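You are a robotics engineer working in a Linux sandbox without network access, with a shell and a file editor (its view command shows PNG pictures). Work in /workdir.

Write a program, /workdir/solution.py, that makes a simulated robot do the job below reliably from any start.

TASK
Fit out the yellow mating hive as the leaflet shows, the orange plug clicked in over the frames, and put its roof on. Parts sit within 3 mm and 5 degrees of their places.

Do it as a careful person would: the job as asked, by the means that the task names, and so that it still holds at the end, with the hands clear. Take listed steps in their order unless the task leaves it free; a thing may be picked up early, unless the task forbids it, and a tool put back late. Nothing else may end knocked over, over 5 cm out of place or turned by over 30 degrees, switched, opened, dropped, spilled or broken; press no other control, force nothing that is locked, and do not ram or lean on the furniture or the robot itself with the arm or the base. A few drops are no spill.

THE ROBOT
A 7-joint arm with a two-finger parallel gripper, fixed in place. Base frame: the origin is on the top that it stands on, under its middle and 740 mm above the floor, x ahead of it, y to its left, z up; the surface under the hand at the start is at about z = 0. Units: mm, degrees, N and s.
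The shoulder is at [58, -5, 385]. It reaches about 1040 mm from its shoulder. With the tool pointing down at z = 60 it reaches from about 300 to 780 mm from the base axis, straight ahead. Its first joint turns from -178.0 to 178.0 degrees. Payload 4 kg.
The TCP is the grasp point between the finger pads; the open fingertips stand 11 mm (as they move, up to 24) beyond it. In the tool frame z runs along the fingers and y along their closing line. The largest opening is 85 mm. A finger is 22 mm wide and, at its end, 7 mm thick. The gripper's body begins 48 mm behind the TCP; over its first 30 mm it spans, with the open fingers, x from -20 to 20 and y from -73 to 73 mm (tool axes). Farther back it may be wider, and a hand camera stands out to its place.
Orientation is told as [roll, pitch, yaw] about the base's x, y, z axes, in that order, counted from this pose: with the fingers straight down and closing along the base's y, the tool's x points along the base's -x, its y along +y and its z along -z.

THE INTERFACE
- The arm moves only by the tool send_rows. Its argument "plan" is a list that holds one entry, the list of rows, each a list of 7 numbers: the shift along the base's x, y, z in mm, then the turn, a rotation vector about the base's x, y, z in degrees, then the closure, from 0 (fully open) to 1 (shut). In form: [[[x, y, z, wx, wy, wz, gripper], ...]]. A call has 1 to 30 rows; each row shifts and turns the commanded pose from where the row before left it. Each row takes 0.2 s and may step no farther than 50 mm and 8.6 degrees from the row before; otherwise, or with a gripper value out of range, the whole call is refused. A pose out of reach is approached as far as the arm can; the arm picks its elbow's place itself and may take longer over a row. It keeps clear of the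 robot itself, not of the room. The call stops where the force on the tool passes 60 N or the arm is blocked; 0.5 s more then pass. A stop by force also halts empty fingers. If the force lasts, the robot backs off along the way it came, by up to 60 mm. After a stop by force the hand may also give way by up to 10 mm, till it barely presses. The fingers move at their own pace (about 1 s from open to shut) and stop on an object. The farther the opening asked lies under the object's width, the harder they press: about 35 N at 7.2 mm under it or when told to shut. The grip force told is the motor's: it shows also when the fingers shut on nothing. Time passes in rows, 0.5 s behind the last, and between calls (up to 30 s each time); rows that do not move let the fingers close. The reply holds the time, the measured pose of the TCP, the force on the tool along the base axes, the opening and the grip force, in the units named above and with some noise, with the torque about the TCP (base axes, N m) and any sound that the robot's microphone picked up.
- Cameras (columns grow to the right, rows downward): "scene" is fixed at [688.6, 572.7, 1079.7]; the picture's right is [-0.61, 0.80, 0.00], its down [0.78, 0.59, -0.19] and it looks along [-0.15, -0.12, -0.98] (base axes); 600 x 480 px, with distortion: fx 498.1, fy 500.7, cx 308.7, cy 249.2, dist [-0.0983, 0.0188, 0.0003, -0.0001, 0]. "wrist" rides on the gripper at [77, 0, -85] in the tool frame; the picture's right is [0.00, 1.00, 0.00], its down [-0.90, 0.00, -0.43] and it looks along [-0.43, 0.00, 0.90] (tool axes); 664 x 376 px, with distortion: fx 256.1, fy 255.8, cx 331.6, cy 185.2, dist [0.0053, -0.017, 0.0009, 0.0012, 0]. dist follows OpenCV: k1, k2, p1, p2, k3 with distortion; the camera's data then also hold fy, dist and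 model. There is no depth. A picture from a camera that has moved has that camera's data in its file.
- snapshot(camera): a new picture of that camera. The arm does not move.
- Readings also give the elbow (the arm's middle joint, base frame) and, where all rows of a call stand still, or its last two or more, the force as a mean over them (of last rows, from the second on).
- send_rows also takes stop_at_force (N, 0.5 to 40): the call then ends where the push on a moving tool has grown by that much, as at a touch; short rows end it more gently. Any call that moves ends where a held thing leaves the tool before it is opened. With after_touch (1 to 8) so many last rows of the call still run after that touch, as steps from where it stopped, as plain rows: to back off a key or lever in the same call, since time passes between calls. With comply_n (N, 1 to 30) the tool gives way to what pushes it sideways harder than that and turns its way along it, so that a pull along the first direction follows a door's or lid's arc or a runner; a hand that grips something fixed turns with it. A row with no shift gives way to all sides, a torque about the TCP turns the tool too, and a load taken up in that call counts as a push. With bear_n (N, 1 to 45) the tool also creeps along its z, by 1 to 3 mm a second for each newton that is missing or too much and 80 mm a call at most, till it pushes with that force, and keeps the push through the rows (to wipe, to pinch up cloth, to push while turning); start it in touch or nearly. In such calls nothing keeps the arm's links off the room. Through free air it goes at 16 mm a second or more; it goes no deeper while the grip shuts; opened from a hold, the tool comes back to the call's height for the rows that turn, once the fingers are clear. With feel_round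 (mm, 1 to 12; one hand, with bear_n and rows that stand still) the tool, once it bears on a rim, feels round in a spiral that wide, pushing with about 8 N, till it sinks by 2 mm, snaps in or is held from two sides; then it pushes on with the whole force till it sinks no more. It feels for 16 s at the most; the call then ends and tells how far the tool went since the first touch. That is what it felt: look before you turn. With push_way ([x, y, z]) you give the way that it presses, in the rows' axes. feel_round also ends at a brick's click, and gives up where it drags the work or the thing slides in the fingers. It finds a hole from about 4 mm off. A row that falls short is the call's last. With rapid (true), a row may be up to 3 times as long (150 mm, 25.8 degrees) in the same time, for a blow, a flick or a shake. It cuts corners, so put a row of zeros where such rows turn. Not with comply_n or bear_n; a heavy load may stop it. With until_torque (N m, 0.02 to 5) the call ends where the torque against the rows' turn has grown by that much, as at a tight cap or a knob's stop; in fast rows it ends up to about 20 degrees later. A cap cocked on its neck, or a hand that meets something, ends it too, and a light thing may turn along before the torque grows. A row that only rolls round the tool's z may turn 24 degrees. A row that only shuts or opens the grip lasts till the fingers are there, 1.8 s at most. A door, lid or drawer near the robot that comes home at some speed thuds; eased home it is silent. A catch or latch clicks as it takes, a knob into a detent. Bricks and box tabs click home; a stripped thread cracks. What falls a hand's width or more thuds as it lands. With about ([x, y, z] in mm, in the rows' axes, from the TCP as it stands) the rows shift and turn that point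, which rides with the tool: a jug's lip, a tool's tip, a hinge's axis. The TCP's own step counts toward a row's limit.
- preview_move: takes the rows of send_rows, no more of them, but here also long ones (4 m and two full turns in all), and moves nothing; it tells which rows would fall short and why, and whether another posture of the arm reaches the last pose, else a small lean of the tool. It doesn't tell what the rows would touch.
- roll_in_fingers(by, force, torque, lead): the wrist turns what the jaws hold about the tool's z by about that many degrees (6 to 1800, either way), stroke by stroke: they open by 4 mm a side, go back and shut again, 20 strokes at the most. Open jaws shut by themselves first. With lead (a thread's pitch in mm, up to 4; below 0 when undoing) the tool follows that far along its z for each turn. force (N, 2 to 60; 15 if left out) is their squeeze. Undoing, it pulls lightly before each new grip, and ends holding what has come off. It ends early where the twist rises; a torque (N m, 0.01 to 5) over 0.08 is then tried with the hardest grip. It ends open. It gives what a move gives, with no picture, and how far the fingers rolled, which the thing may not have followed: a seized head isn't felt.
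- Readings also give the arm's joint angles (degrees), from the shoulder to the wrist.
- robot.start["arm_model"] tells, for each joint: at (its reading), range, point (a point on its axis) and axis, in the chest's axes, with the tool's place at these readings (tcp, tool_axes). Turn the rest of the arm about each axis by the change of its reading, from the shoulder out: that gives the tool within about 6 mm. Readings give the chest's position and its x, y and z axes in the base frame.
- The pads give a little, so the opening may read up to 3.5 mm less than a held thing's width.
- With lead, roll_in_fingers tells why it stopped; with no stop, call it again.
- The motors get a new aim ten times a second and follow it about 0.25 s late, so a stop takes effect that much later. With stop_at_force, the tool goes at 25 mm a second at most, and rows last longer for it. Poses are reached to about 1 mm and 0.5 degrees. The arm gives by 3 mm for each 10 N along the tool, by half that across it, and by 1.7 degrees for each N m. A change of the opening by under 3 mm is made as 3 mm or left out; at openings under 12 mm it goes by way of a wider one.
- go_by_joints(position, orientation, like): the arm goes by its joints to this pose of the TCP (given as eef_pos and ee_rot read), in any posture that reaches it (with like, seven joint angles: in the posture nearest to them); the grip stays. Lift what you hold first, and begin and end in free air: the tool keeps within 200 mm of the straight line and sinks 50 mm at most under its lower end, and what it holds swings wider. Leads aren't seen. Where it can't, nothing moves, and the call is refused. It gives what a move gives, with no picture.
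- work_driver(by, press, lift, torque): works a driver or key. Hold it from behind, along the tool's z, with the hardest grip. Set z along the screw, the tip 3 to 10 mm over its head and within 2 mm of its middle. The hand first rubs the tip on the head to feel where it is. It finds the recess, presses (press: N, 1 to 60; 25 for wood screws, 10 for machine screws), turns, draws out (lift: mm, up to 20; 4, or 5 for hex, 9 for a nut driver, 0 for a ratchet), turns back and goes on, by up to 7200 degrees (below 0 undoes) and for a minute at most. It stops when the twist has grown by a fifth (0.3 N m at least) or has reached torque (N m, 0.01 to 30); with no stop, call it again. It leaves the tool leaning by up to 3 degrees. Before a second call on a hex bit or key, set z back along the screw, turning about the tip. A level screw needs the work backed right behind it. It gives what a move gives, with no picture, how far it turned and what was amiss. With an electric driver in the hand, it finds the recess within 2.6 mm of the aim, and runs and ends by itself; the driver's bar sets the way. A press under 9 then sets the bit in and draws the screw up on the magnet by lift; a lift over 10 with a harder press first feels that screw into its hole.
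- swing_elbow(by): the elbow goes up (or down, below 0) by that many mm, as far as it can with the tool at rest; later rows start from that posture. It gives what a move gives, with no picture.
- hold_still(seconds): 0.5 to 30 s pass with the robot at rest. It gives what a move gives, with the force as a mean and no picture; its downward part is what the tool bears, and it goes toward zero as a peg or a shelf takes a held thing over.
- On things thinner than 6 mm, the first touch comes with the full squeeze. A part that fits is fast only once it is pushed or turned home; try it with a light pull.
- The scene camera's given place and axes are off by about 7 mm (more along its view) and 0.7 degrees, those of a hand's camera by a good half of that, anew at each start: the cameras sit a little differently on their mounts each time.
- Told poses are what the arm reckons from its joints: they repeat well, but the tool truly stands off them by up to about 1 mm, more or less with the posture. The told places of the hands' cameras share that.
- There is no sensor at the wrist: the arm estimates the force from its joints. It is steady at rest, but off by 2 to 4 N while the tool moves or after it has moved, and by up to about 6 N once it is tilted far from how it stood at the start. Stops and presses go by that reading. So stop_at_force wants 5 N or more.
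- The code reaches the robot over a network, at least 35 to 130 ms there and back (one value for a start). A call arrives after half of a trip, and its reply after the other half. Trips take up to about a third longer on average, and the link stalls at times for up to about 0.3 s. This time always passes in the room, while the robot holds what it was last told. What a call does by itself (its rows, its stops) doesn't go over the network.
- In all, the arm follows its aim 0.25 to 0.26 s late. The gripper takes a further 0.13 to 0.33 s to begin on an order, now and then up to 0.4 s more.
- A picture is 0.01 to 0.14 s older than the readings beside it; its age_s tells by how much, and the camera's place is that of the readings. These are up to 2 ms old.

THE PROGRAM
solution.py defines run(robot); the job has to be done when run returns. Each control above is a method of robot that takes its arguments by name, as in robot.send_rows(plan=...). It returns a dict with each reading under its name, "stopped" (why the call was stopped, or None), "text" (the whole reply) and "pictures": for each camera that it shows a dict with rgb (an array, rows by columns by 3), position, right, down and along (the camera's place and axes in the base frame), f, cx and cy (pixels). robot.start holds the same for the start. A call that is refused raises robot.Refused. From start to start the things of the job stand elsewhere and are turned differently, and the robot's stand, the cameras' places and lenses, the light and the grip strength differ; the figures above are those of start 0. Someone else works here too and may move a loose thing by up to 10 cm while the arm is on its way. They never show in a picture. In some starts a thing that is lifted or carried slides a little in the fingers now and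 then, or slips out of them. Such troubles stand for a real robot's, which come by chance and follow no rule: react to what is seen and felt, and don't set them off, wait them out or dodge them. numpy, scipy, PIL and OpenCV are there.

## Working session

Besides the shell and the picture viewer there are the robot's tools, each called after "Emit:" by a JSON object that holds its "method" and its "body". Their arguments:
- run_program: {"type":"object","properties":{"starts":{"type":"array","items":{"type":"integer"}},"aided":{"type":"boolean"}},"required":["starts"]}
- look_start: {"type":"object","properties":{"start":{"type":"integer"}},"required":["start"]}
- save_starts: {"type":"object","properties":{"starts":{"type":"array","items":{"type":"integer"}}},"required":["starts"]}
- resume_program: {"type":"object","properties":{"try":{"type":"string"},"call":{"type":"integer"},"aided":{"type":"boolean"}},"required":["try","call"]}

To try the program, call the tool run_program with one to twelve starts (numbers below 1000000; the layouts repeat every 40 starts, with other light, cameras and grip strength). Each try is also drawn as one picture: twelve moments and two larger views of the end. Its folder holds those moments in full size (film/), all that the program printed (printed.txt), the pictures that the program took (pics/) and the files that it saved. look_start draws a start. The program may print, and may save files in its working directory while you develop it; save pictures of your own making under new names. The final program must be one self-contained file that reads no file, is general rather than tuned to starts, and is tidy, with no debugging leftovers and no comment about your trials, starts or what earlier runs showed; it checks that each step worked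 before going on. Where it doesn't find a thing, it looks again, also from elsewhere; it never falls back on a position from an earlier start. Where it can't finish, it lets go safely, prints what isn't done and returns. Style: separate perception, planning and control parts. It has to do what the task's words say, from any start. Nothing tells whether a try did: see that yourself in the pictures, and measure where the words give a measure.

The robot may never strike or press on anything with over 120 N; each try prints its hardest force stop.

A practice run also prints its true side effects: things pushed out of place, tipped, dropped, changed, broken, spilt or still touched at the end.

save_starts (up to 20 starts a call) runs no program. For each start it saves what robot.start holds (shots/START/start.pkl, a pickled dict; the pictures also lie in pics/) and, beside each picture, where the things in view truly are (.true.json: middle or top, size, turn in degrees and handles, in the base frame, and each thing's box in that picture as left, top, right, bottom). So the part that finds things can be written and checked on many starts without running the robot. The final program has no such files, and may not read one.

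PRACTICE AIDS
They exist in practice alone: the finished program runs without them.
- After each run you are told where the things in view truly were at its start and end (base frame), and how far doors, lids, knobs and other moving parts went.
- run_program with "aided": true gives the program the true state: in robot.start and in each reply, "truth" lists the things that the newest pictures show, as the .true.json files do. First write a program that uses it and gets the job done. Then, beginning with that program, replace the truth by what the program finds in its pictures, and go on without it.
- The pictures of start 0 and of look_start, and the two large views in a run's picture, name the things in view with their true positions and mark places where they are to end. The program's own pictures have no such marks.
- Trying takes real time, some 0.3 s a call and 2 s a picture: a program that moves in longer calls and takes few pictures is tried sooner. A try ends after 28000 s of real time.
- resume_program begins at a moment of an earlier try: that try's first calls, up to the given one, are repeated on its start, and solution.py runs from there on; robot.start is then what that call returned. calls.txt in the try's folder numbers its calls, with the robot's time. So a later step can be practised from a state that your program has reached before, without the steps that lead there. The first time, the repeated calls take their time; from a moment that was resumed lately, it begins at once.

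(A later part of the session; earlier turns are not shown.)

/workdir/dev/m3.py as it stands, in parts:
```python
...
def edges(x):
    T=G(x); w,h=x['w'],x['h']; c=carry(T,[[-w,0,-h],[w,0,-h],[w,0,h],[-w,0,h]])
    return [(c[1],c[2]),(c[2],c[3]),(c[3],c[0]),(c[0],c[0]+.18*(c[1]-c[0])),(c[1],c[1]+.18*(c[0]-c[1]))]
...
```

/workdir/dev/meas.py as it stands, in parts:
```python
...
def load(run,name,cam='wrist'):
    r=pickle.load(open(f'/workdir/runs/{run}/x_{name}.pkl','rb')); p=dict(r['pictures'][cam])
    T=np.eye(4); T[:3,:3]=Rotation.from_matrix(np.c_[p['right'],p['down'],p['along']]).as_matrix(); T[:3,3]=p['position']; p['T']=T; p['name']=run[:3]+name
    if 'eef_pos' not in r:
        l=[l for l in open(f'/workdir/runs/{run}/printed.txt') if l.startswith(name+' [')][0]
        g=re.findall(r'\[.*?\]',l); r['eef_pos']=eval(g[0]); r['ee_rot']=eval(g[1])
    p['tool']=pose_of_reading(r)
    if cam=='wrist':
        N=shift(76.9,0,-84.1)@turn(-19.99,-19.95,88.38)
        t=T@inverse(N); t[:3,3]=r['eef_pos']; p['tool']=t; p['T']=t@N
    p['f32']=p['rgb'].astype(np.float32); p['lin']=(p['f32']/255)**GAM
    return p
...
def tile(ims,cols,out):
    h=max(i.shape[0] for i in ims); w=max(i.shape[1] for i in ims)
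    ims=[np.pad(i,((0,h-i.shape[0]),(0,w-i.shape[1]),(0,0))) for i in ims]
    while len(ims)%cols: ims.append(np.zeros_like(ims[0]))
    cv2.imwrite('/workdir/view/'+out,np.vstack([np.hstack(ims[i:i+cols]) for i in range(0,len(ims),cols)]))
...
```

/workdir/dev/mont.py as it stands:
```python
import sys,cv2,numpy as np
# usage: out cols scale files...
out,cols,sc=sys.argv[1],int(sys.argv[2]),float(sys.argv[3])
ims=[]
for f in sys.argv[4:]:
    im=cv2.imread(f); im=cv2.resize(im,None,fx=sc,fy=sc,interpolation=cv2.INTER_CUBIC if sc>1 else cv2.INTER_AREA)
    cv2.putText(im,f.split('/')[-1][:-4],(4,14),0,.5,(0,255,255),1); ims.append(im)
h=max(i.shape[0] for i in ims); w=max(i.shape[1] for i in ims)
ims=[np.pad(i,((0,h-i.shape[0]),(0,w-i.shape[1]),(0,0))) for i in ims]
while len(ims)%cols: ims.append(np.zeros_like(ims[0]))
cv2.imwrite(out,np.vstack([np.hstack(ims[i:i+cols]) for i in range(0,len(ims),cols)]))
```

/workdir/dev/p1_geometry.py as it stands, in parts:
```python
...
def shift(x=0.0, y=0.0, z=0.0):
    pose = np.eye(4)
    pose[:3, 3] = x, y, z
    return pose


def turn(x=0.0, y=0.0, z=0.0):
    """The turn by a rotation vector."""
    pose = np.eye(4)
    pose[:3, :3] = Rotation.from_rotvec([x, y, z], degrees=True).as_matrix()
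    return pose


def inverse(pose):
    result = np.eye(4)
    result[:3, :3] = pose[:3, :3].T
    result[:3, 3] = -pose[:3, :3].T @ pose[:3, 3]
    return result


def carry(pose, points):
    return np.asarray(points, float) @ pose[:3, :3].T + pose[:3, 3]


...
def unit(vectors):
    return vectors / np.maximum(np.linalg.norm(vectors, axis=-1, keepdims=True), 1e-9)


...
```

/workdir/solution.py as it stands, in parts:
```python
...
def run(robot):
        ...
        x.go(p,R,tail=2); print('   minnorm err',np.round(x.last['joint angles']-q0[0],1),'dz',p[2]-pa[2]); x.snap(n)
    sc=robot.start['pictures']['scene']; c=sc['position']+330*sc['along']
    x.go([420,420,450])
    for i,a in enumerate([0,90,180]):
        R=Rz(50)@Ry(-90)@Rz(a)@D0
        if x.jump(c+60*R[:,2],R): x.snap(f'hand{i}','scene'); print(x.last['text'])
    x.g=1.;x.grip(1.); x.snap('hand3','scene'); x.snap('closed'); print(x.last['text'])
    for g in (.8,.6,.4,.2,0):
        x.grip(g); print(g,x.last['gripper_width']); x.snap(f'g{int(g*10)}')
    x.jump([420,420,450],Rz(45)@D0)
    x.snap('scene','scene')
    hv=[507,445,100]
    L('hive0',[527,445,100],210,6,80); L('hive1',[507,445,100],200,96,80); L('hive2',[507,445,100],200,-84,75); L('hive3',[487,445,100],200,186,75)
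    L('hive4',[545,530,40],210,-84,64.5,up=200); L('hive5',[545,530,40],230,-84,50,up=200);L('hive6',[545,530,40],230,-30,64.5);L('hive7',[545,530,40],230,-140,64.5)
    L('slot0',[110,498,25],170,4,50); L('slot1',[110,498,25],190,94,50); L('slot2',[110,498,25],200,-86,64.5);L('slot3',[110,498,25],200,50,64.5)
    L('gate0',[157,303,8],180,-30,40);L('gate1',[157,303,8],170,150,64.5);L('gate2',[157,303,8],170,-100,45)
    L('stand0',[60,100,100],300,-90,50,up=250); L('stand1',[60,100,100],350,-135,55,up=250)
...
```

```bash
cd /workdir
cat > dev/p2_models.py <<'EOF'

# =============================================================================
# Models: the parts of the kit and the robot's hand, as boxes and round rods
# =============================================================================

MATERIALS = ["yellow", "pine", "liner", "brown", "comb", "white", "red", "blue", "orange", "wax",
             "ply", "tin", "green", "hole", "paper", "robot"]
YELLOW, PINE, LINER, BROWN, COMB, WHITE, RED, BLUE, ORANGE, WAX, PLY, TIN, GREEN, HOLE, PAPER, ROBOT = range(16)
BACKGROUND = -1
CORNERS = np.array(list(itertools.product((0, 1), repeat=3)))
BOX_EDGES = [(a, b) for a in range(8) for b in range(a) if np.abs(CORNERS[a] - CORNERS[b]).sum() == 1]


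class Shape:
    """Boxes are (x0, x1, y0, y1, z0, z1, material); rods, along z, are (x, y, radius, z0, z1, material)."""

    def __init__(self, boxes=(), rods=()):
        self.boxes, self.rods = list(boxes), list(rods)
        bounds = self.boxes + [(x - r, x + r, y - r, y + r, z0, z1, m) for x, y, r, z0, z1, m in self.rods]
        bounds = np.array(bounds, float)
        self.low = np.minimum(bounds[:, 0:6:2], bounds[:, 1:6:2])
        self.high = np.maximum(bounds[:, 0:6:2], bounds[:, 1:6:2])
        self.material = bounds[:, 6].astype(int)
        self.centre = (self.low.min(0) + self.high.max(0)) / 2
        self.half = self.high.max(0) - self.centre
        self.radius = np.linalg.norm(self.half)
        count = len(self.boxes)
        corners = np.where(CORNERS, self.high[:count, None], self.low[:count, None])
        self.edges = corners[:, BOX_EDGES].reshape(-1, 2, 3)
        self.skins = {}

    def cast(self, origin, rays):
        """Distance, material and face number of what each unit ray meets first."""
        count, rows = len(self.boxes), np.arange(len(rays))
        slope = 1 / np.where(np.abs(rays) < 1e-9, 1e-9, rays)
        low, high = self.low - origin, self.high - origin
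        enter = np.full((len(rays), len(low)), -np.inf)
        leave, side = -enter, np.zeros(enter.shape, int)
        for axis in range(3):
            a, b = low[:, axis] * slope[:, axis, None], high[:, axis] * slope[:, axis, None]
            near, leave = np.minimum(a, b), np.minimum(leave, np.maximum(a, b))
            side[near > enter] = axis
            enter = np.maximum(enter, near)
        for i, (x, y, radius, *_) in enumerate(self.rods, count):
            offset = origin[:2] - (x, y)
            a, b = np.sum(rays[:, :2] ** 2, 1) + 1e-12, rays[:, :2] @ offset
            square = b * b - a * (offset @ offset - radius ** 2)
            root = np.sqrt(np.maximum(square, 0))
            side[(-b - root) / a > enter[:, i] - 1e-6, i] = 0
            enter[:, i] = np.where(square > 0, np.maximum(enter[:, i], (-b - root) / a), np.inf)
            leave[:, i] = np.minimum(leave[:, i], (-b + root) / a)
        enter[(enter > leave) | (enter < 0)] = np.inf
        first = enter.argmin(1)
        axis = side[rows, first]
        level = np.where(rays[rows, axis] > 0, self.low[first, axis], self.high[first, axis])
        return enter[rows, first], self.material[first], np.round(level * 4).astype(int) * 3 + axis

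    def distance(self, points):
        """Distance of each point from the shape, below 0 inside it."""
        gap = np.maximum(self.low - points[:, None], points[:, None] - self.high)
        for i, (x, y, radius, *_) in enumerate(self.rods, len(self.boxes)):
            gap[:, i, 0], gap[:, i, 1] = np.hypot(points[:, 0] - x, points[:, 1] - y) - radius, -radius
        return (np.linalg.norm(np.maximum(gap, 0), axis=2) + np.minimum(gap.max(2), 0)).min(1)

    def skin(self, spacing):
        """Points spread over the surface."""
        if spacing not in self.skins:
            points = []
            for low, high in zip(self.low[:len(self.boxes)], self.high):
                axes = [np.linspace(a, b, int(np.ceil((b - a) / spacing)) + 1) for a, b in zip(low, high)]
                points.append(np.stack(np.meshgrid(*axes), -1).reshape(-1, 3))
            for x, y, radius, z0, z1, _ in self.rods:
                angle = np.linspace(0, 2 * np.pi, max(12, int(6.3 * radius / spacing)), endpoint=False)
                for z in np.linspace(z0, z1, int(np.ceil((z1 - z0) / spacing)) + 1):
                    points.append(np.c_[x + radius * np.cos(angle), y + radius * np.sin(angle), 0 * angle + z])
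            points = np.unique(np.vstack(points).round(2), axis=0)
            self.skins[spacing] = points[self.distance(points) > -0.1]
        return self.skins[spacing]

    def moved(self, x):
        """The boxes, shifted along x."""
        return [(box[0] + x, box[1] + x) + tuple(box[2:]) for box in self.boxes]


def both_sides(axis, *box):
    """A box and its mirror image across the plane normal to an axis."""
    twin = list(box)
    twin[2 * axis:2 * axis + 2] = -box[2 * axis + 1], -box[2 * axis]
    return [box, tuple(twin)]


# The hive stands on z = 0. Its frames hang at the -x end and its entrance is in the -y wall.
FLOOR, NOTCH, LEDGE, RIM, GUIDE_TOP = 8.0, 97.0, 107.0, 114.0, 50.0
FRAME_X, EXCLUDER_X, FEEDER_X, GATE_X, HOLE_X = (-85.5, -51.7, -17.9, 15.9), 41.8, 78.0, -52.0, -68.5


def hive_shape():
    boxes = [(-121, 121, -74, 74, 0, FLOOR, LINER), (GATE_X - 41, GATE_X + 41, -104, -74, 0, FLOOR, LINER)]
    boxes += both_sides(1, -121, 121, 68, 74, FLOOR, RIM, YELLOW) + both_sides(0, 115, 121, -68, 68, FLOOR, RIM, YELLOW)
    boxes += both_sides(0, 105, 115, -68, 68, FLOOR, LEDGE, LINER) + both_sides(1, -105, 105, 58, 68, FLOOR, NOTCH, LINER)
    cuts = [-105] + [x + s * 8 for x in FRAME_X for s in (-1, 1)] + [EXCLUDER_X - 5, EXCLUDER_X + 5, 105]
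    for x0, x1 in zip(cuts[::2], cuts[1::2]):
        boxes += both_sides(1, x0, x1, 58, 68, NOTCH, LEDGE, LINER)
    boxes += both_sides(1, 47, 51, 50, 58, FLOOR, 90, LINER)
    for s in (-1, 1):
        boxes += [(GATE_X + s * 26.5, GATE_X + s * 35, -78.5, -74, FLOOR, GUIDE_TOP, LINER),
                  (GATE_X + s * 20, GATE_X + s * 35, -82.5, -78.5, FLOOR, GUIDE_TOP, LINER)]
    return Shape(boxes)


HIVE = hive_shape()

# Frames and the excluder have their origin in the middle of the top bar's upper face.
FRAME = Shape([(-7, 7, -67, 67, -10, 0, PINE), (-5, 5, -54, 54, -86, -80, PINE), (-2, 2, -48, 48, -80, -10, COMB)]
              + both_sides(1, -5, 5, 48, 54, -80, -10, PINE))
EXCLUDER = Shape([(-4, 4, -67, 67, -10, 0, WHITE), (-2, 2, -57, 57, -94.5, -88, WHITE)]
                 + both_sides(1, -2, 2, 50, 57, -88, -10, WHITE) + [(-1, 1, -50, 50, -88, -10, ROBOT)])

# The rack's origin is between its second and third slot.
RACK_FRAMES = [shift(x, 0, 94) for x in (-60, -20, 20, 60)]
RACK_EXCLUDER = shift(98, 0, 102.5)
RACK = Shape([(-80, 152, -50, 50, 0, 8, BROWN)]
             + [(x + s * gap, x + s * (gap + 4.5), -30, 30, 8, 30, BROWN) for s in (-1, 1)
                for x, gap in ((-60, 6), (-20, 6), (20, 6), (60, 6), (98, 3), (133, 2.5))])

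# The gate's origin is at the foot of its back; its lug points to -y.
GATE = Shape([(-25, 25, -3, 0, 7, 80, RED), (-13, 13, -19, -3, 62, 80, RED)]
             + both_sides(0, 15.5, 25, -3, 0, 0, 7, RED) + both_sides(0, 3.5, 8.5, -3, 0, 0, 7, RED))
FEEDER = Shape([(-22, 22, -53, 53, 0, 3, BLUE), (-22, 22, -6, 6, 76, 90, BLUE)]
               + both_sides(0, 22, 25, -56, 56, 0, 90, BLUE) + both_sides(1, -22, 22, 53, 56, 0, 90, BLUE))

# The plug's origin is under its head.
PLUG = Shape(rods=[(0, 0, 14, 0, 16, ORANGE), (0, 0, 9.5, -6, 0, ORANGE), (0, 0, 5.5, -19, -6, WAX)])
REST = Shape(rods=[(0, 0, 23, 0, 24, BROWN), (0, 0, 10.5, 23, 24.05, HOLE)])
BOARD = Shape([(-114, 114, -67, 67, 0, 5, PLY), (-6, 6, -37, 37, 5, 23, BROWN)], [(HOLE_X, 0, 10.3, 4, 5.05, HOLE)])
ROOF = Shape([(-130.5, 130.5, -83.5, 83.5, 38.5, 40, TIN), (-45, 45, -8, 8, 40, 62, BROWN)]
             + both_sides(0, 124, 130, -83, 83, 0, 38.5, GREEN) + both_sides(1, -124, 124, 77, 83, 0, 38.5, GREEN))

# The leaflet leans back from its lower edge.
LEAFLET = Shape([(-210, 210, 0, 3, 0, 297, PAPER)])
LEAFLET_LEAN = turn(x=-27)


def fingertip(width):
    """How far the fingertips stand beyond the TCP at this opening."""
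    return np.sqrt(57.5 ** 2 - (width / 2 - 5.7) ** 2) - 33.0


def finger_shape(width):
    y, z = width / 2, fingertip(width)
    boxes = []
    for box in ((-11, 11, y, y + 7.8, z - 10, z), (-11, 11, y, y + 9.5, z - 20, z - 10),
                (-11, 11, y, y + 12, z - 30, z - 20), (-12, 12, y, y + 16, z - 38, z - 30),
                (-14, 14, y, y + 31, z - 58, z - 38), (-19.5, 19.5, y - 2, y + 14, z - 58, z - 39)):
        boxes += both_sides(1, *box, ROBOT)
    return Shape(boxes)


def palm_shape(width):
    span, z = max(width / 2 + 31, 48), fingertip(width) - 58
    return Shape([(-20, 20, -span, span, -62, z, ROBOT), (-20, 20, -max(span, 64), max(span, 64), -100, -62, ROBOT),
                  (36, 70, -6, 6, -122, -90, ROBOT), (64, 102, -15, 15, -117, -79, ROBOT),
                  (-70, -36, -18, 18, -108, -68, ROBOT), (38, 84, -48, 48, -178, -136, ROBOT)],
                 [(0, 0, 39, -140, -78, ROBOT), (0, 0, 47, -200, -140, ROBOT)])


class Thing:
    """A rigid body whose pose is known in the base frame, or relative to the thing that carries it."""

    def __init__(self, name, shape, pose=None):
        self.name, self.shape, self.carrier, self.local = name, shape, None, pose

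    @property
    def pose(self):
        return self.local if self.carrier is None else self.carrier.pose @ self.local

    @pose.setter
    def pose(self, pose):
        self.local = pose if self.carrier is None else inverse(self.carrier.pose) @ pose

    @property
    def centre(self):
        return carry(self.pose, self.shape.centre)

    def ride(self, carrier):
        pose = self.pose
        self.carrier = carrier
        self.pose = pose

EOF
cat > dev/p3_vision.py <<'EOF'

# =============================================================================
# Perception: pictures, outlines of the models in them, search and fitting
# =============================================================================

WRIST_MOUNT = shift(76.9, 0.0, -84.1) @ turn(-19.99, -19.95, 88.38)

# Per material: hue and its spread (degrees), least and most saturation, least and most brightness (table = 1).
COLOURS = {
    YELLOW: (47, 8, 0.42, 1.0, 0.3, 9), PINE: (31, 10, 0.18, 0.55, 0.4, 9), LINER: (26, 10, 0.2, 0.65, 0.1, 9),
    BROWN: (20, 10, 0.28, 0.7, 0.2, 1.7), COMB: (37, 7, 0.5, 1.0, 0.2, 9), WHITE: (0, 999, 0.0, 0.17, 1.2, 9),
    RED: (358, 11, 0.3, 1.0, 0.2, 9), BLUE: (215, 14, 0.4, 1.0, 0.1, 9), ORANGE: (23, 7, 0.55, 1.0, 0.6, 9),
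    WAX: (42, 9, 0.4, 0.85, 0.6, 9), PLY: (35, 10, 0.16, 0.5, 0.95, 9), TIN: (0, 999, 0.0, 0.17, 1.12, 9),
    GREEN: (150, 35, 0.15, 1.0, 0.0, 0.7), HOLE: (0, 999, 0.0, 1.0, 0.0, 0.8), PAPER: (0, 999, 0.0, 0.17, 1.15, 9),
}


def ramp(value, width):
    return np.clip(0.5 + value / width, 0, 1)


def lookup(image, uv, interpolation=cv2.INTER_LINEAR):
    """Image values at an array of pixel positions with at least two leading axes."""
    flat = uv.reshape(len(uv), -1, 2).astype(np.float32)
    values = cv2.remap(image, flat, None, interpolation, borderMode=cv2.BORDER_REPLICATE)
    return values.reshape(uv.shape[:-1] + image.shape[2:])


class Camera:
    """What is known of the error in a camera's told pose."""

    def __init__(self, sigma):
        self.error, self.sigma = np.zeros(6), np.array(sigma, float)


class View:
    """One picture. `robot` lists the robot's bodies as (shape, pose); `tool` is given for the wrist camera."""

    def __init__(self, picture, camera, robot, tool=None):
        self.camera, self.robot, self.tool = camera, robot, tool
        self.told = shift(*picture["position"])
        self.told[:3, :3] = Rotation.from_matrix(np.c_[picture["right"], picture["down"], picture["along"]]).as_matrix()
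        if tool is not None:
            self.told = tool @ WRIST_MOUNT
        self.wobble = np.zeros(6)
        self.focal = np.array([picture["f"], picture.get("fy", picture["f"])])
        self.middle = np.array([picture["cx"], picture["cy"]])
        self.dist = np.array(picture.get("dist", np.zeros(5)), float)
        rgb = np.asarray(picture["rgb"], np.float32) / 255
        self.size = np.array(rgb.shape[1::-1])
        self.light = rgb ** 2
        smooth = cv2.GaussianBlur(rgb, (0, 0), 0.7)
        _, saturation, value = cv2.split(cv2.cvtColor(smooth, cv2.COLOR_RGB2HSV))
        grey = (saturation < 0.22) & (value > 0.2)
        balance = np.median(smooth[grey], axis=0) if grey.sum() > 500 else np.full(3, 0.45)
        self.level = float(balance.max())
        gain = (balance.mean() / balance * [0.97, 1.0, 1.02]) ** 0.7
        self.hsv = cv2.split(cv2.cvtColor((smooth * gain).astype(np.float32), cv2.COLOR_RGB2HSV))
        self.maps = {}

    @property
    def pose(self):
        error = self.camera.error + self.wobble
        return self.told @ shift(*error[:3]) @ turn(*error[3:])

    def distort(self, xy):
        k1, k2, p1, p2, k3 = self.dist
        x, y = xy[..., 0], xy[..., 1]
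        r = np.minimum(x * x + y * y, 3.0)
        scale = 1 + r * (k1 + r * (k2 + r * k3))
        return np.stack([x * scale + 2 * p1 * x * y + p2 * (r + 2 * x * x),
                         y * scale + 2 * p2 * x * y + p1 * (r + 2 * y * y)], -1)

    def project(self, points):
        local = carry(inverse(self.pose), points)
        return self.distort(local[..., :2] / np.maximum(local[..., 2:], 1.0)) * self.focal + self.middle

    def rays(self, uv):
        seen = (uv - self.middle) / self.focal
        xy = seen.copy()
        for _ in range(8):
            xy += seen - self.distort(xy)
        return unit(np.concatenate([xy, np.ones_like(xy[..., :1])], -1)) @ self.pose[:3, :3].T

    def on_level(self, uv, z):
        """Where the rays of these pixels meet a horizontal plane."""
        origin, rays = self.pose[:3, 3], self.rays(np.asarray(uv, float))
        return origin + rays * (z - origin[2]) / np.minimum(rays[..., 2:], -1e-3)

    def shows(self, uv, border=4):
        return np.all((uv > border) & (uv < self.size - 1 - border), -1)

    def scale(self, point):
        """Pixels per mm at a point."""
        return self.focal[0] / max(carry(inverse(self.pose), point)[2], 40.0)

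    def likeness(self, material, blur=0.0):
        """How well each pixel's colour suits a material, from 0 to 1."""
        if (material, blur) not in self.maps:
            if blur:
                result = cv2.GaussianBlur(self.likeness(material), (0, 0), blur)
            else:
                hue, spread, pale, vivid, dark, bright = COLOURS[material]
                h, s, v = self.hsv
                v = v / self.level
                result = (ramp(spread - np.abs((h - hue + 180) % 360 - 180), 8) * ramp(s - pale + 0.1 * (pale == 0), 0.1)
                          * ramp(vivid - s + 0.1 * (vivid == 1), 0.1) * ramp(v - dark, 0.2) * ramp(bright - v, 0.3))
            self.maps[material, blur] = result.astype(np.float32)
        return self.maps[material, blur]

    def suits(self, materials, uv):
        """The likeness of each row of pixel positions to that row's material."""
        result = np.zeros(uv.shape[:-1], np.float32)
        for material in set(materials.tolist()) & set(COLOURS):
            rows = materials == material
            result[rows] = lookup(self.likeness(material), uv[rows])
        return result

    def cast(self, bodies, rays):
        """Distance, material, face and body number of what each ray meets first."""
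        origin, count = self.pose[:3, 3], len(rays)
        depth, material = np.full(count, np.inf), np.full(count, BACKGROUND)
        face, body = np.zeros(count, int), np.full(count, -1)
        for number, (shape, pose) in enumerate(bodies):
            towards = carry(pose, shape.centre) - origin
            near = np.flatnonzero(towards @ towards - (rays @ towards) ** 2 < shape.radius ** 2)
            if len(near):
                hit = shape.cast(carry(inverse(pose), origin), rays[near] @ pose[:3, :3])
                first = hit[0] < depth[near]
                rows = near[first]
                depth[rows], material[rows], face[rows], body[rows] = hit[0][first], hit[1][first], hit[2][first], number
        return depth, material, face, body


class Outline:
    """Points on the visible edges of a shape, with the materials expected on the two sides of each."""

    def __init__(self, view, shape, pose, others, spacing=5.0, gap=1.3):
        eye = view.pose[:3, 3]
        points, along = self.edge_points(shape, carry(inverse(pose), eye), spacing / view.scale(carry(pose, shape.centre)))
        world = carry(pose, points)
        uv = view.project(world)
        tangent = view.project(world + 0.2 * along @ pose[:3, :3].T) - uv
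        keep = view.shows(uv) & (np.linalg.norm(tangent, axis=1) > 0.02)
        depth = np.linalg.norm(world - eye, axis=1)
        keep[keep] = view.cast([(shape, pose)], unit(world[keep] - eye))[0] > depth[keep] - 0.3
        points, uv, depth, normal = points[keep], uv[keep], depth[keep], unit(tangent[keep])[:, ::-1] * (1, -1)
        offsets = np.array([-gap, gap, -2.4 * gap, 2.4 * gap])
        rays = view.rays(uv[:, None] + offsets[:, None] * normal[:, None]).reshape(-1, 3)
        far, material, face, body = (a.reshape(-1, 4) for a in view.cast([(shape, pose)] + others, rays))
        mine = body == 0
        edge = (material[:, 0] != material[:, 1]) | (face[:, 0] != face[:, 1]) | (body[:, 0] != body[:, 1])
        edge &= mine[:, :2].any(1) & ~(mine & (material == ROBOT))[:, :2].any(1)
        hidden = ((body > 0) & (far < depth[:, None] - 0.5)).any(1)
        keep = edge & ~hidden
        self.hidden = (edge & hidden).sum()
        flip = ~mine[keep, 0]
        self.points, self.uv = points[keep], uv[keep]
        self.normal = np.where(flip[:, None], -normal[keep], normal[keep])
        self.inner = np.where(flip, material[keep, 1], material[keep, 0])
        self.outer = np.where(flip, material[keep, 0], material[keep, 1])
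        self.clean = ((face[:, :2] == face[:, 2:]) & (material[:, :2] == material[:, 2:])).all(1)[keep]
        self.border = self.inner != self.outer

    @staticmethod
    def edge_points(shape, eye, step):
        lines, points, along = [shape.edges], [], []
        for x, y, radius, z0, z1, material in shape.rods:
            angle = np.linspace(0, 2 * np.pi, max(12, int(8 * radius / step)), endpoint=False)
            for z in (z1,) if material == HOLE else (z0, z1):
                points.append(np.c_[x + radius * np.cos(angle), y + radius * np.sin(angle), 0 * angle + z])
                along.append(np.c_[-np.sin(angle), np.cos(angle), 0 * angle])
            away = np.hypot(eye[0] - x, eye[1] - y)
            if away > radius and material != HOLE:
                for a in np.arctan2(eye[1] - y, eye[0] - x) + np.array([-1, 1]) * np.arccos(radius / away):
                    lines.append([[(x + radius * np.cos(a), y + radius * np.sin(a), z) for z in (z0, z1)]])
        lines = np.concatenate(lines)
        span = lines[:, 1] - lines[:, 0]
        counts = np.round(np.linalg.norm(span, axis=1) / step + 0.1).astype(int)
        line = np.repeat(np.arange(len(lines)), counts)
        part = (np.arange(len(line)) - np.repeat(np.cumsum(counts) - counts, counts) + 0.5) / counts[line]
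        return np.vstack(points + [lines[line, 0] + part[:, None] * span[line]]), np.vstack(along + [unit(span[line])])

    def match(self, view, reach):
        """The offset along each normal to the best picture edge within reach (px), and that edge's merit."""
        steps = np.arange(-reach - 2.5, reach + 2.6, 0.5)
        uv = self.uv[:, None] + steps[:, None] * self.normal[:, None]
        across = self.normal[:, None, ::-1] * (1, -1)
        profile = sum(lookup(view.light, uv + k * across, cv2.INTER_CUBIC) for k in (-1.2, 0, 1.2)) / 3
        slope = np.linalg.norm(profile[:, 5:-3] - profile[:, 3:-5], axis=2)
        before = np.linalg.norm(profile[:, 4:-4] - profile[:, 2:-6], axis=2)
        after = np.linalg.norm(profile[:, 6:-2] - profile[:, 4:-4], axis=2)
        strength = np.minimum(slope / (profile[:, 4:-4].mean(2) + 0.15 * view.level ** 2) / 0.3, 1.5)
        own, other = view.suits(self.inner, uv), view.suits(self.outer, uv)
        colour = np.where(self.border[:, None], own[:, :-8] * (1 - 0.6 * own[:, 8:]) + 0.3 * other[:, 8:],
                          0.7 * np.minimum(own[:, :-8], own[:, 8:]))
        merit = (slope >= before) * (slope > after) * strength * (0.15 + colour)
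        best = (merit * np.exp(-(steps[4:-4] / (reach + 0.5)) ** 2)).argmax(1)
        a, b, c, merit = (values[np.arange(len(best)), best] for values in (before, slope, after, merit))
        return steps[4:-4][best] + np.clip(0.25 * (a - c) / (a - 2 * b + c - 1e-9), -0.3, 0.3), merit


def agreement(view, shape, pose, others):
    """The share of a shape's visible border that the picture bears out, and the length of that border (points)."""
    outline = Outline(view, shape, pose, others, spacing=4.0)
    if outline.border.sum() < 6:
        return 0.0, 0
    offset, merit = outline.match(view, 2.0)
    good = np.minimum(merit / 0.25, 1) * ramp(1.1 - np.abs(offset), 0.8)
    return good[outline.border].mean(), int(outline.border.sum())


def search(view, shape, poses, others, span, gap=3.0, axes=((1, 0, 0), (0, 1, 0))):
    """Slide each pose by up to `span` along two axes; the best (score, pose) of each, best first."""
    results, axes = [], np.array(axes, float)
    for pose in poses:
        scale = view.scale(carry(pose, shape.centre))
        spacing = np.clip(shape.radius * scale / 14, 2.5, 12)
        outline = Outline(view, shape, pose, others, spacing, gap)
        rows = np.flatnonzero(outline.border)
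        if len(rows) < 8:
            continue
        count = int(min(span * scale / (0.7 * gap), 20)) + 1
        grid = np.stack(np.meshgrid(*[np.linspace(-span, span, 2 * count + 1)] * 2), -1).reshape(-1, 2)
        world = carry(pose, outline.points[rows])
        motion = np.stack([view.project(world + axis) - outline.uv[rows] for axis in axes], 1)
        uv = outline.uv[rows, None] + grid @ motion
        inside, outside = (uv + side * gap * outline.normal[rows, None] for side in (-1, 1))
        inner, outer = outline.inner[rows], outline.outer[rows]
        score = view.suits(inner, inside) - 0.7 * view.suits(inner, outside)
        known = np.isin(outer, list(COLOURS))[:, None]
        score = np.where(known, (score + view.suits(outer, outside) - 0.7 * view.suits(outer, inside)) / 2, score)
        score = (score * view.shows(uv, 0)).sum(0) / (len(rows) + 0.3 * outline.hidden + 4)
        results.append((score.max(), shift(*(grid[score.argmax()] @ axes)) @ pose))
    return sorted(results, key=lambda result: -result[0])


class Unknown:
    """A pose to be fitted: it may leave `start` by steps of size `sigma` along and about the axes of `pivot`."""

    def __init__(self, shape, start, pivot, sigma, others):
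        self.shape, self.start, self.pivot, self.others = shape, start, pivot, others
        self.sigma, self.error = np.array(sigma, float), np.zeros(6)

    @property
    def pose(self):
        return self.pivot @ shift(*self.error[:3]) @ turn(*self.error[3:]) @ inverse(self.pivot) @ self.start


def fit(views, unknowns, reaches=(4, 3, 2, 1.5, 1.5), calibrate=False):
    """Move the unknown poses, and with `calibrate` the cameras too, until model edges lie on picture edges."""
    blocks = [(unknown.error, unknown.sigma) for unknown in unknowns]
    if calibrate:
        blocks += [(camera.error, camera.sigma) for camera in {view.camera: 0 for view in views}]
        blocks += [(view.wobble, np.array([0.3] * 3 + [0.04] * 3)) for view in views if view.tool is not None]
    column = {id(error): 6 * i for i, (error, _) in enumerate(blocks)}
    prior = np.concatenate([sigma for _, sigma in blocks]) ** -2.0
    for reach in reaches:
        jacobians, offsets, weights = [], [], []
        for view, unknown in itertools.product(views, unknowns):
            outline = Outline(view, unknown.shape, unknown.pose, unknown.others + view.robot,
                              np.clip(unknown.shape.radius * view.scale(unknown.pose[:3, 3]) / 20, 2.5, 6))
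            if len(outline.uv) < 6:
                continue
            offset, merit = outline.match(view, reach)
            world = carry(unknown.pose, outline.points)
            pull = np.stack([np.sum((view.project(world + 0.1 * axis) - outline.uv) * outline.normal, 1) / 0.1
                             for axis in np.eye(3)], 1)
            jacobian = np.zeros((len(world), len(prior)))
            pivot = unknown.pivot @ shift(*unknown.error[:3])
            for error, frame, sign in ((unknown.error, pivot, 1), (view.camera.error, view.pose, -1),
                                       (view.wobble, view.pose, -1)):
                if id(error) in column:
                    moment = np.radians(np.cross(world - frame[:3, 3], pull))
                    start = column[id(error)]
                    jacobian[:, start:start + 6] = sign * np.hstack([pull @ frame[:3, :3], moment @ frame[:3, :3]])
            jacobians.append(jacobian)
            offsets.append(offset)
            weights.append(np.minimum(merit / 0.4, 1) ** 2 * np.where(outline.clean, 1.0, 0.3))
        if not jacobians:
            return
        jacobian, offset, weight = np.vstack(jacobians), np.concatenate(offsets), np.concatenate(weights)
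        state, step = np.concatenate([error for error, _ in blocks]), np.zeros(len(prior))
        for tolerance in reach * np.array([0.8, 0.5, 0.35, 0.3]):
            weighted = jacobian.T * (2 * weight / (1 + ((offset - jacobian @ step) / tolerance) ** 2) ** 2)
            step = np.linalg.solve(weighted @ jacobian + np.diag(prior), weighted @ offset - prior * state)
        for i, (error, _) in enumerate(blocks):
            error += step[6 * i:6 * i + 6]

EOF
cat > dev/build.sh <<'EOF'
#!/bin/bash
cd /workdir/dev; cat p[0-9]_*.py > core.py; cp core.py ../solution.py
EOF
chmod +x dev/build.sh; cd dev; cat p[0-9]_*.py > core.py
cat > tv.py <<'EOF'
import pickle,json,time,sys,glob
from core import *
import meas
np.set_printoptions(precision=2,suppress=True,linewidth=170)
def hand(tool,w): return [(finger_shape(w),tool),(palm_shape(w),tool)]
def xview(run,name,cam,camname='wrist'):
    p=meas.load(run,name,camname); r=pickle.load(open(f'/workdir/runs/{run}/x_{name}.pkl','rb')); w=r.get('gripper_width',85)
    v=View(p,cam,hand(p['tool'],w)[:1],p['tool'] if camname=='wrist' else None); v.rgb=p['rgb']; v.name=p['name']; v.p=p; v.w=w
    return v
GATE_LYING=shift(z=2.9)@turn(x=75.56)
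def true_things(th):
    out=[]
    for t in th:
        n=t['name'].split()[-1]; c=t['centre']; Z=turn(z=t['yaw']); P=shift(*c)@Z
        if n=='hive': out.append((n,HIVE,P@shift(0,15,-57)))
        if n=='frame': out.append((n,FRAME,P@shift(z=43)))
        if n=='excluder': out+= [(n,EXCLUDER,P@shift(z=47.3)),('rack',RACK,P@shift(-98,0,-c[2]))]
        if n=='gate': out.append((n,GATE,shift(c[0],c[1],3.5)@Z@turn(x=75.56)@shift(0,9.5,-40)))
        if n=='feeder': out.append((n,FEEDER,P@shift(z=-45)))
        if n=='board': out.append((n,BOARD,P@shift(z=-c[2])))
        if n=='roof': out.append((n,ROOF,P@shift(z=-31)))
        if n=='plug': out.append((n,PLUG,P@turn(y=90)@shift(z=1.5)))
        if n=='rest': out.append((n,REST,P@shift(z=-12)))
        if n=='leaflet': out.append((n,LEAFLET,P@shift(0,-96,-133)@LEAFLET_LEAN))
    return out
def draw(v,bodies,others=(),s=2,rgb=None):
    im=cv2.resize((v.rgb if rgb is None else rgb)[:,:,::-1],None,fx=s,fy=s,interpolation=cv2.INTER_CUBIC)
    for i,(sh,P) in enumerate(bodies):
        o=Outline(v,sh,P,[b for j,b in enumerate(bodies) if j!=i]+list(others)+v.robot,spacing=8/s)
        if not len(o.uv): continue
        d,m=o.match(v,2.)
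        for uv,dd,mm in zip(o.uv,d,m):
            cv2.circle(im,tuple(int(a) for a in np.round((uv+.5)*s-.5)),1,(255,0,255) if mm<.1 else (0,255,0) if abs(dd)<.6 else (0,0,255),-1)
    return im
def wire(v,bodies,im,s,col=(0,255,255)):
    for sh,P in bodies:
        pts,_=Outline.edge_points(sh,carry(inverse(P),v.pose[:3,3]),1.0)
        for uv in v.project(carry(P,pts)):
            a,b=np.round((uv+.5)*s-.5).astype(int)
            if 0<=a<im.shape[1] and 0<=b<im.shape[0]: im[b,a]=col
    return im
A,B=meas.A,meas.B
EOF
cat > t1.py <<'EOF'
from tv import *
cam=Camera([3,3,3,.4,.4,.4]); sc=Camera([7,7,10,.7,.7,.7])
V=[xview(B,n,cam) for n in ('hive1','hive2','hive3','hive6','slot0','slot2','slot3','board1','roof0','roof1','roof2','gate1')]+[xview(A,n,cam) for n in ('hive4','hive5','hive2','hold0','hold1','plug0','plug1','plug2','feed1')]
th=true_things(json.load(open('../shots/1/pics/000_scene.true.json'))['things'])
U=[Unknown(sh,P,shift(*P[:3,3]),[3,3,.3,.05,.05,2] if n not in('frame','excluder') else [3,3,1,1,1,2],[(a,b) for m,a,b in th if b is not P]) for n,sh,P in th if n!='leaflet']
t=time.time(); fit(V,U,calibrate=True); print(time.time()-t,cam.error)
for (n,_,_),u in zip([a for a in th if a[0]!='leaflet'],U): print(n,u.error)
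bodies=[(u.shape,u.pose) for u in U]
pickle.dump(([(n,u.pose) for (n,_,_),u in zip([a for a in th if a[0]!='leaflet'],U)],cam.error,{v.name:v.wobble for v in V}),open('s1.pkl','wb'))
D={v.name:v for v in V}
meas.tile([draw(D['006hive2'],bodies,s=3)[200:800,400:1600],draw(D['005hive4'],bodies,s=5)[700:1300,1200:2000],draw(D['006hive6'],bodies,s=3)[100:900,200:1400],draw(D['006slot3'],bodies,s=3)[300:1100,400:1200]],2,'a.png')
EOF
python3 t1.py
```

```text
4.828779458999634 [-0.15  0.89 -1.08  0.03 -0.11  0.2 ]
hive [-0.32  0.67  0.4  -0.    0.05 -0.23]
frame [-0.72  0.02 -0.1  -0.08  0.2  -0.38]
frame [-0.7  -0.52 -0.07 -0.09  0.44 -0.36]
frame [-0.61 -0.1  -0.01  0.02 -0.52 -0.28]
frame [-0.62  0.33 -0.04 -0.04 -0.43 -0.42]
excluder [-0.48 -0.17  0.71 -0.    0.13 -0.31]
rack [-0.13 -0.73  0.15 -0.   -0.01 -0.33]
gate [-0.43 -0.61  0.15  0.01  0.01  0.38]
feeder [-0.24 -0.42  0.35 -0.02 -0.03  0.56]
board [-0.57  0.34  0.61 -0.   -0.07  0.37]
roof [ 0.3   0.23 -0.94 -0.05  0.04  0.27]
plug [-0.7   0.12 -0.67 -0.   -0.    0.27]
rest [-0.5  0.2 -0.2  0.  -0.   0. ]
```

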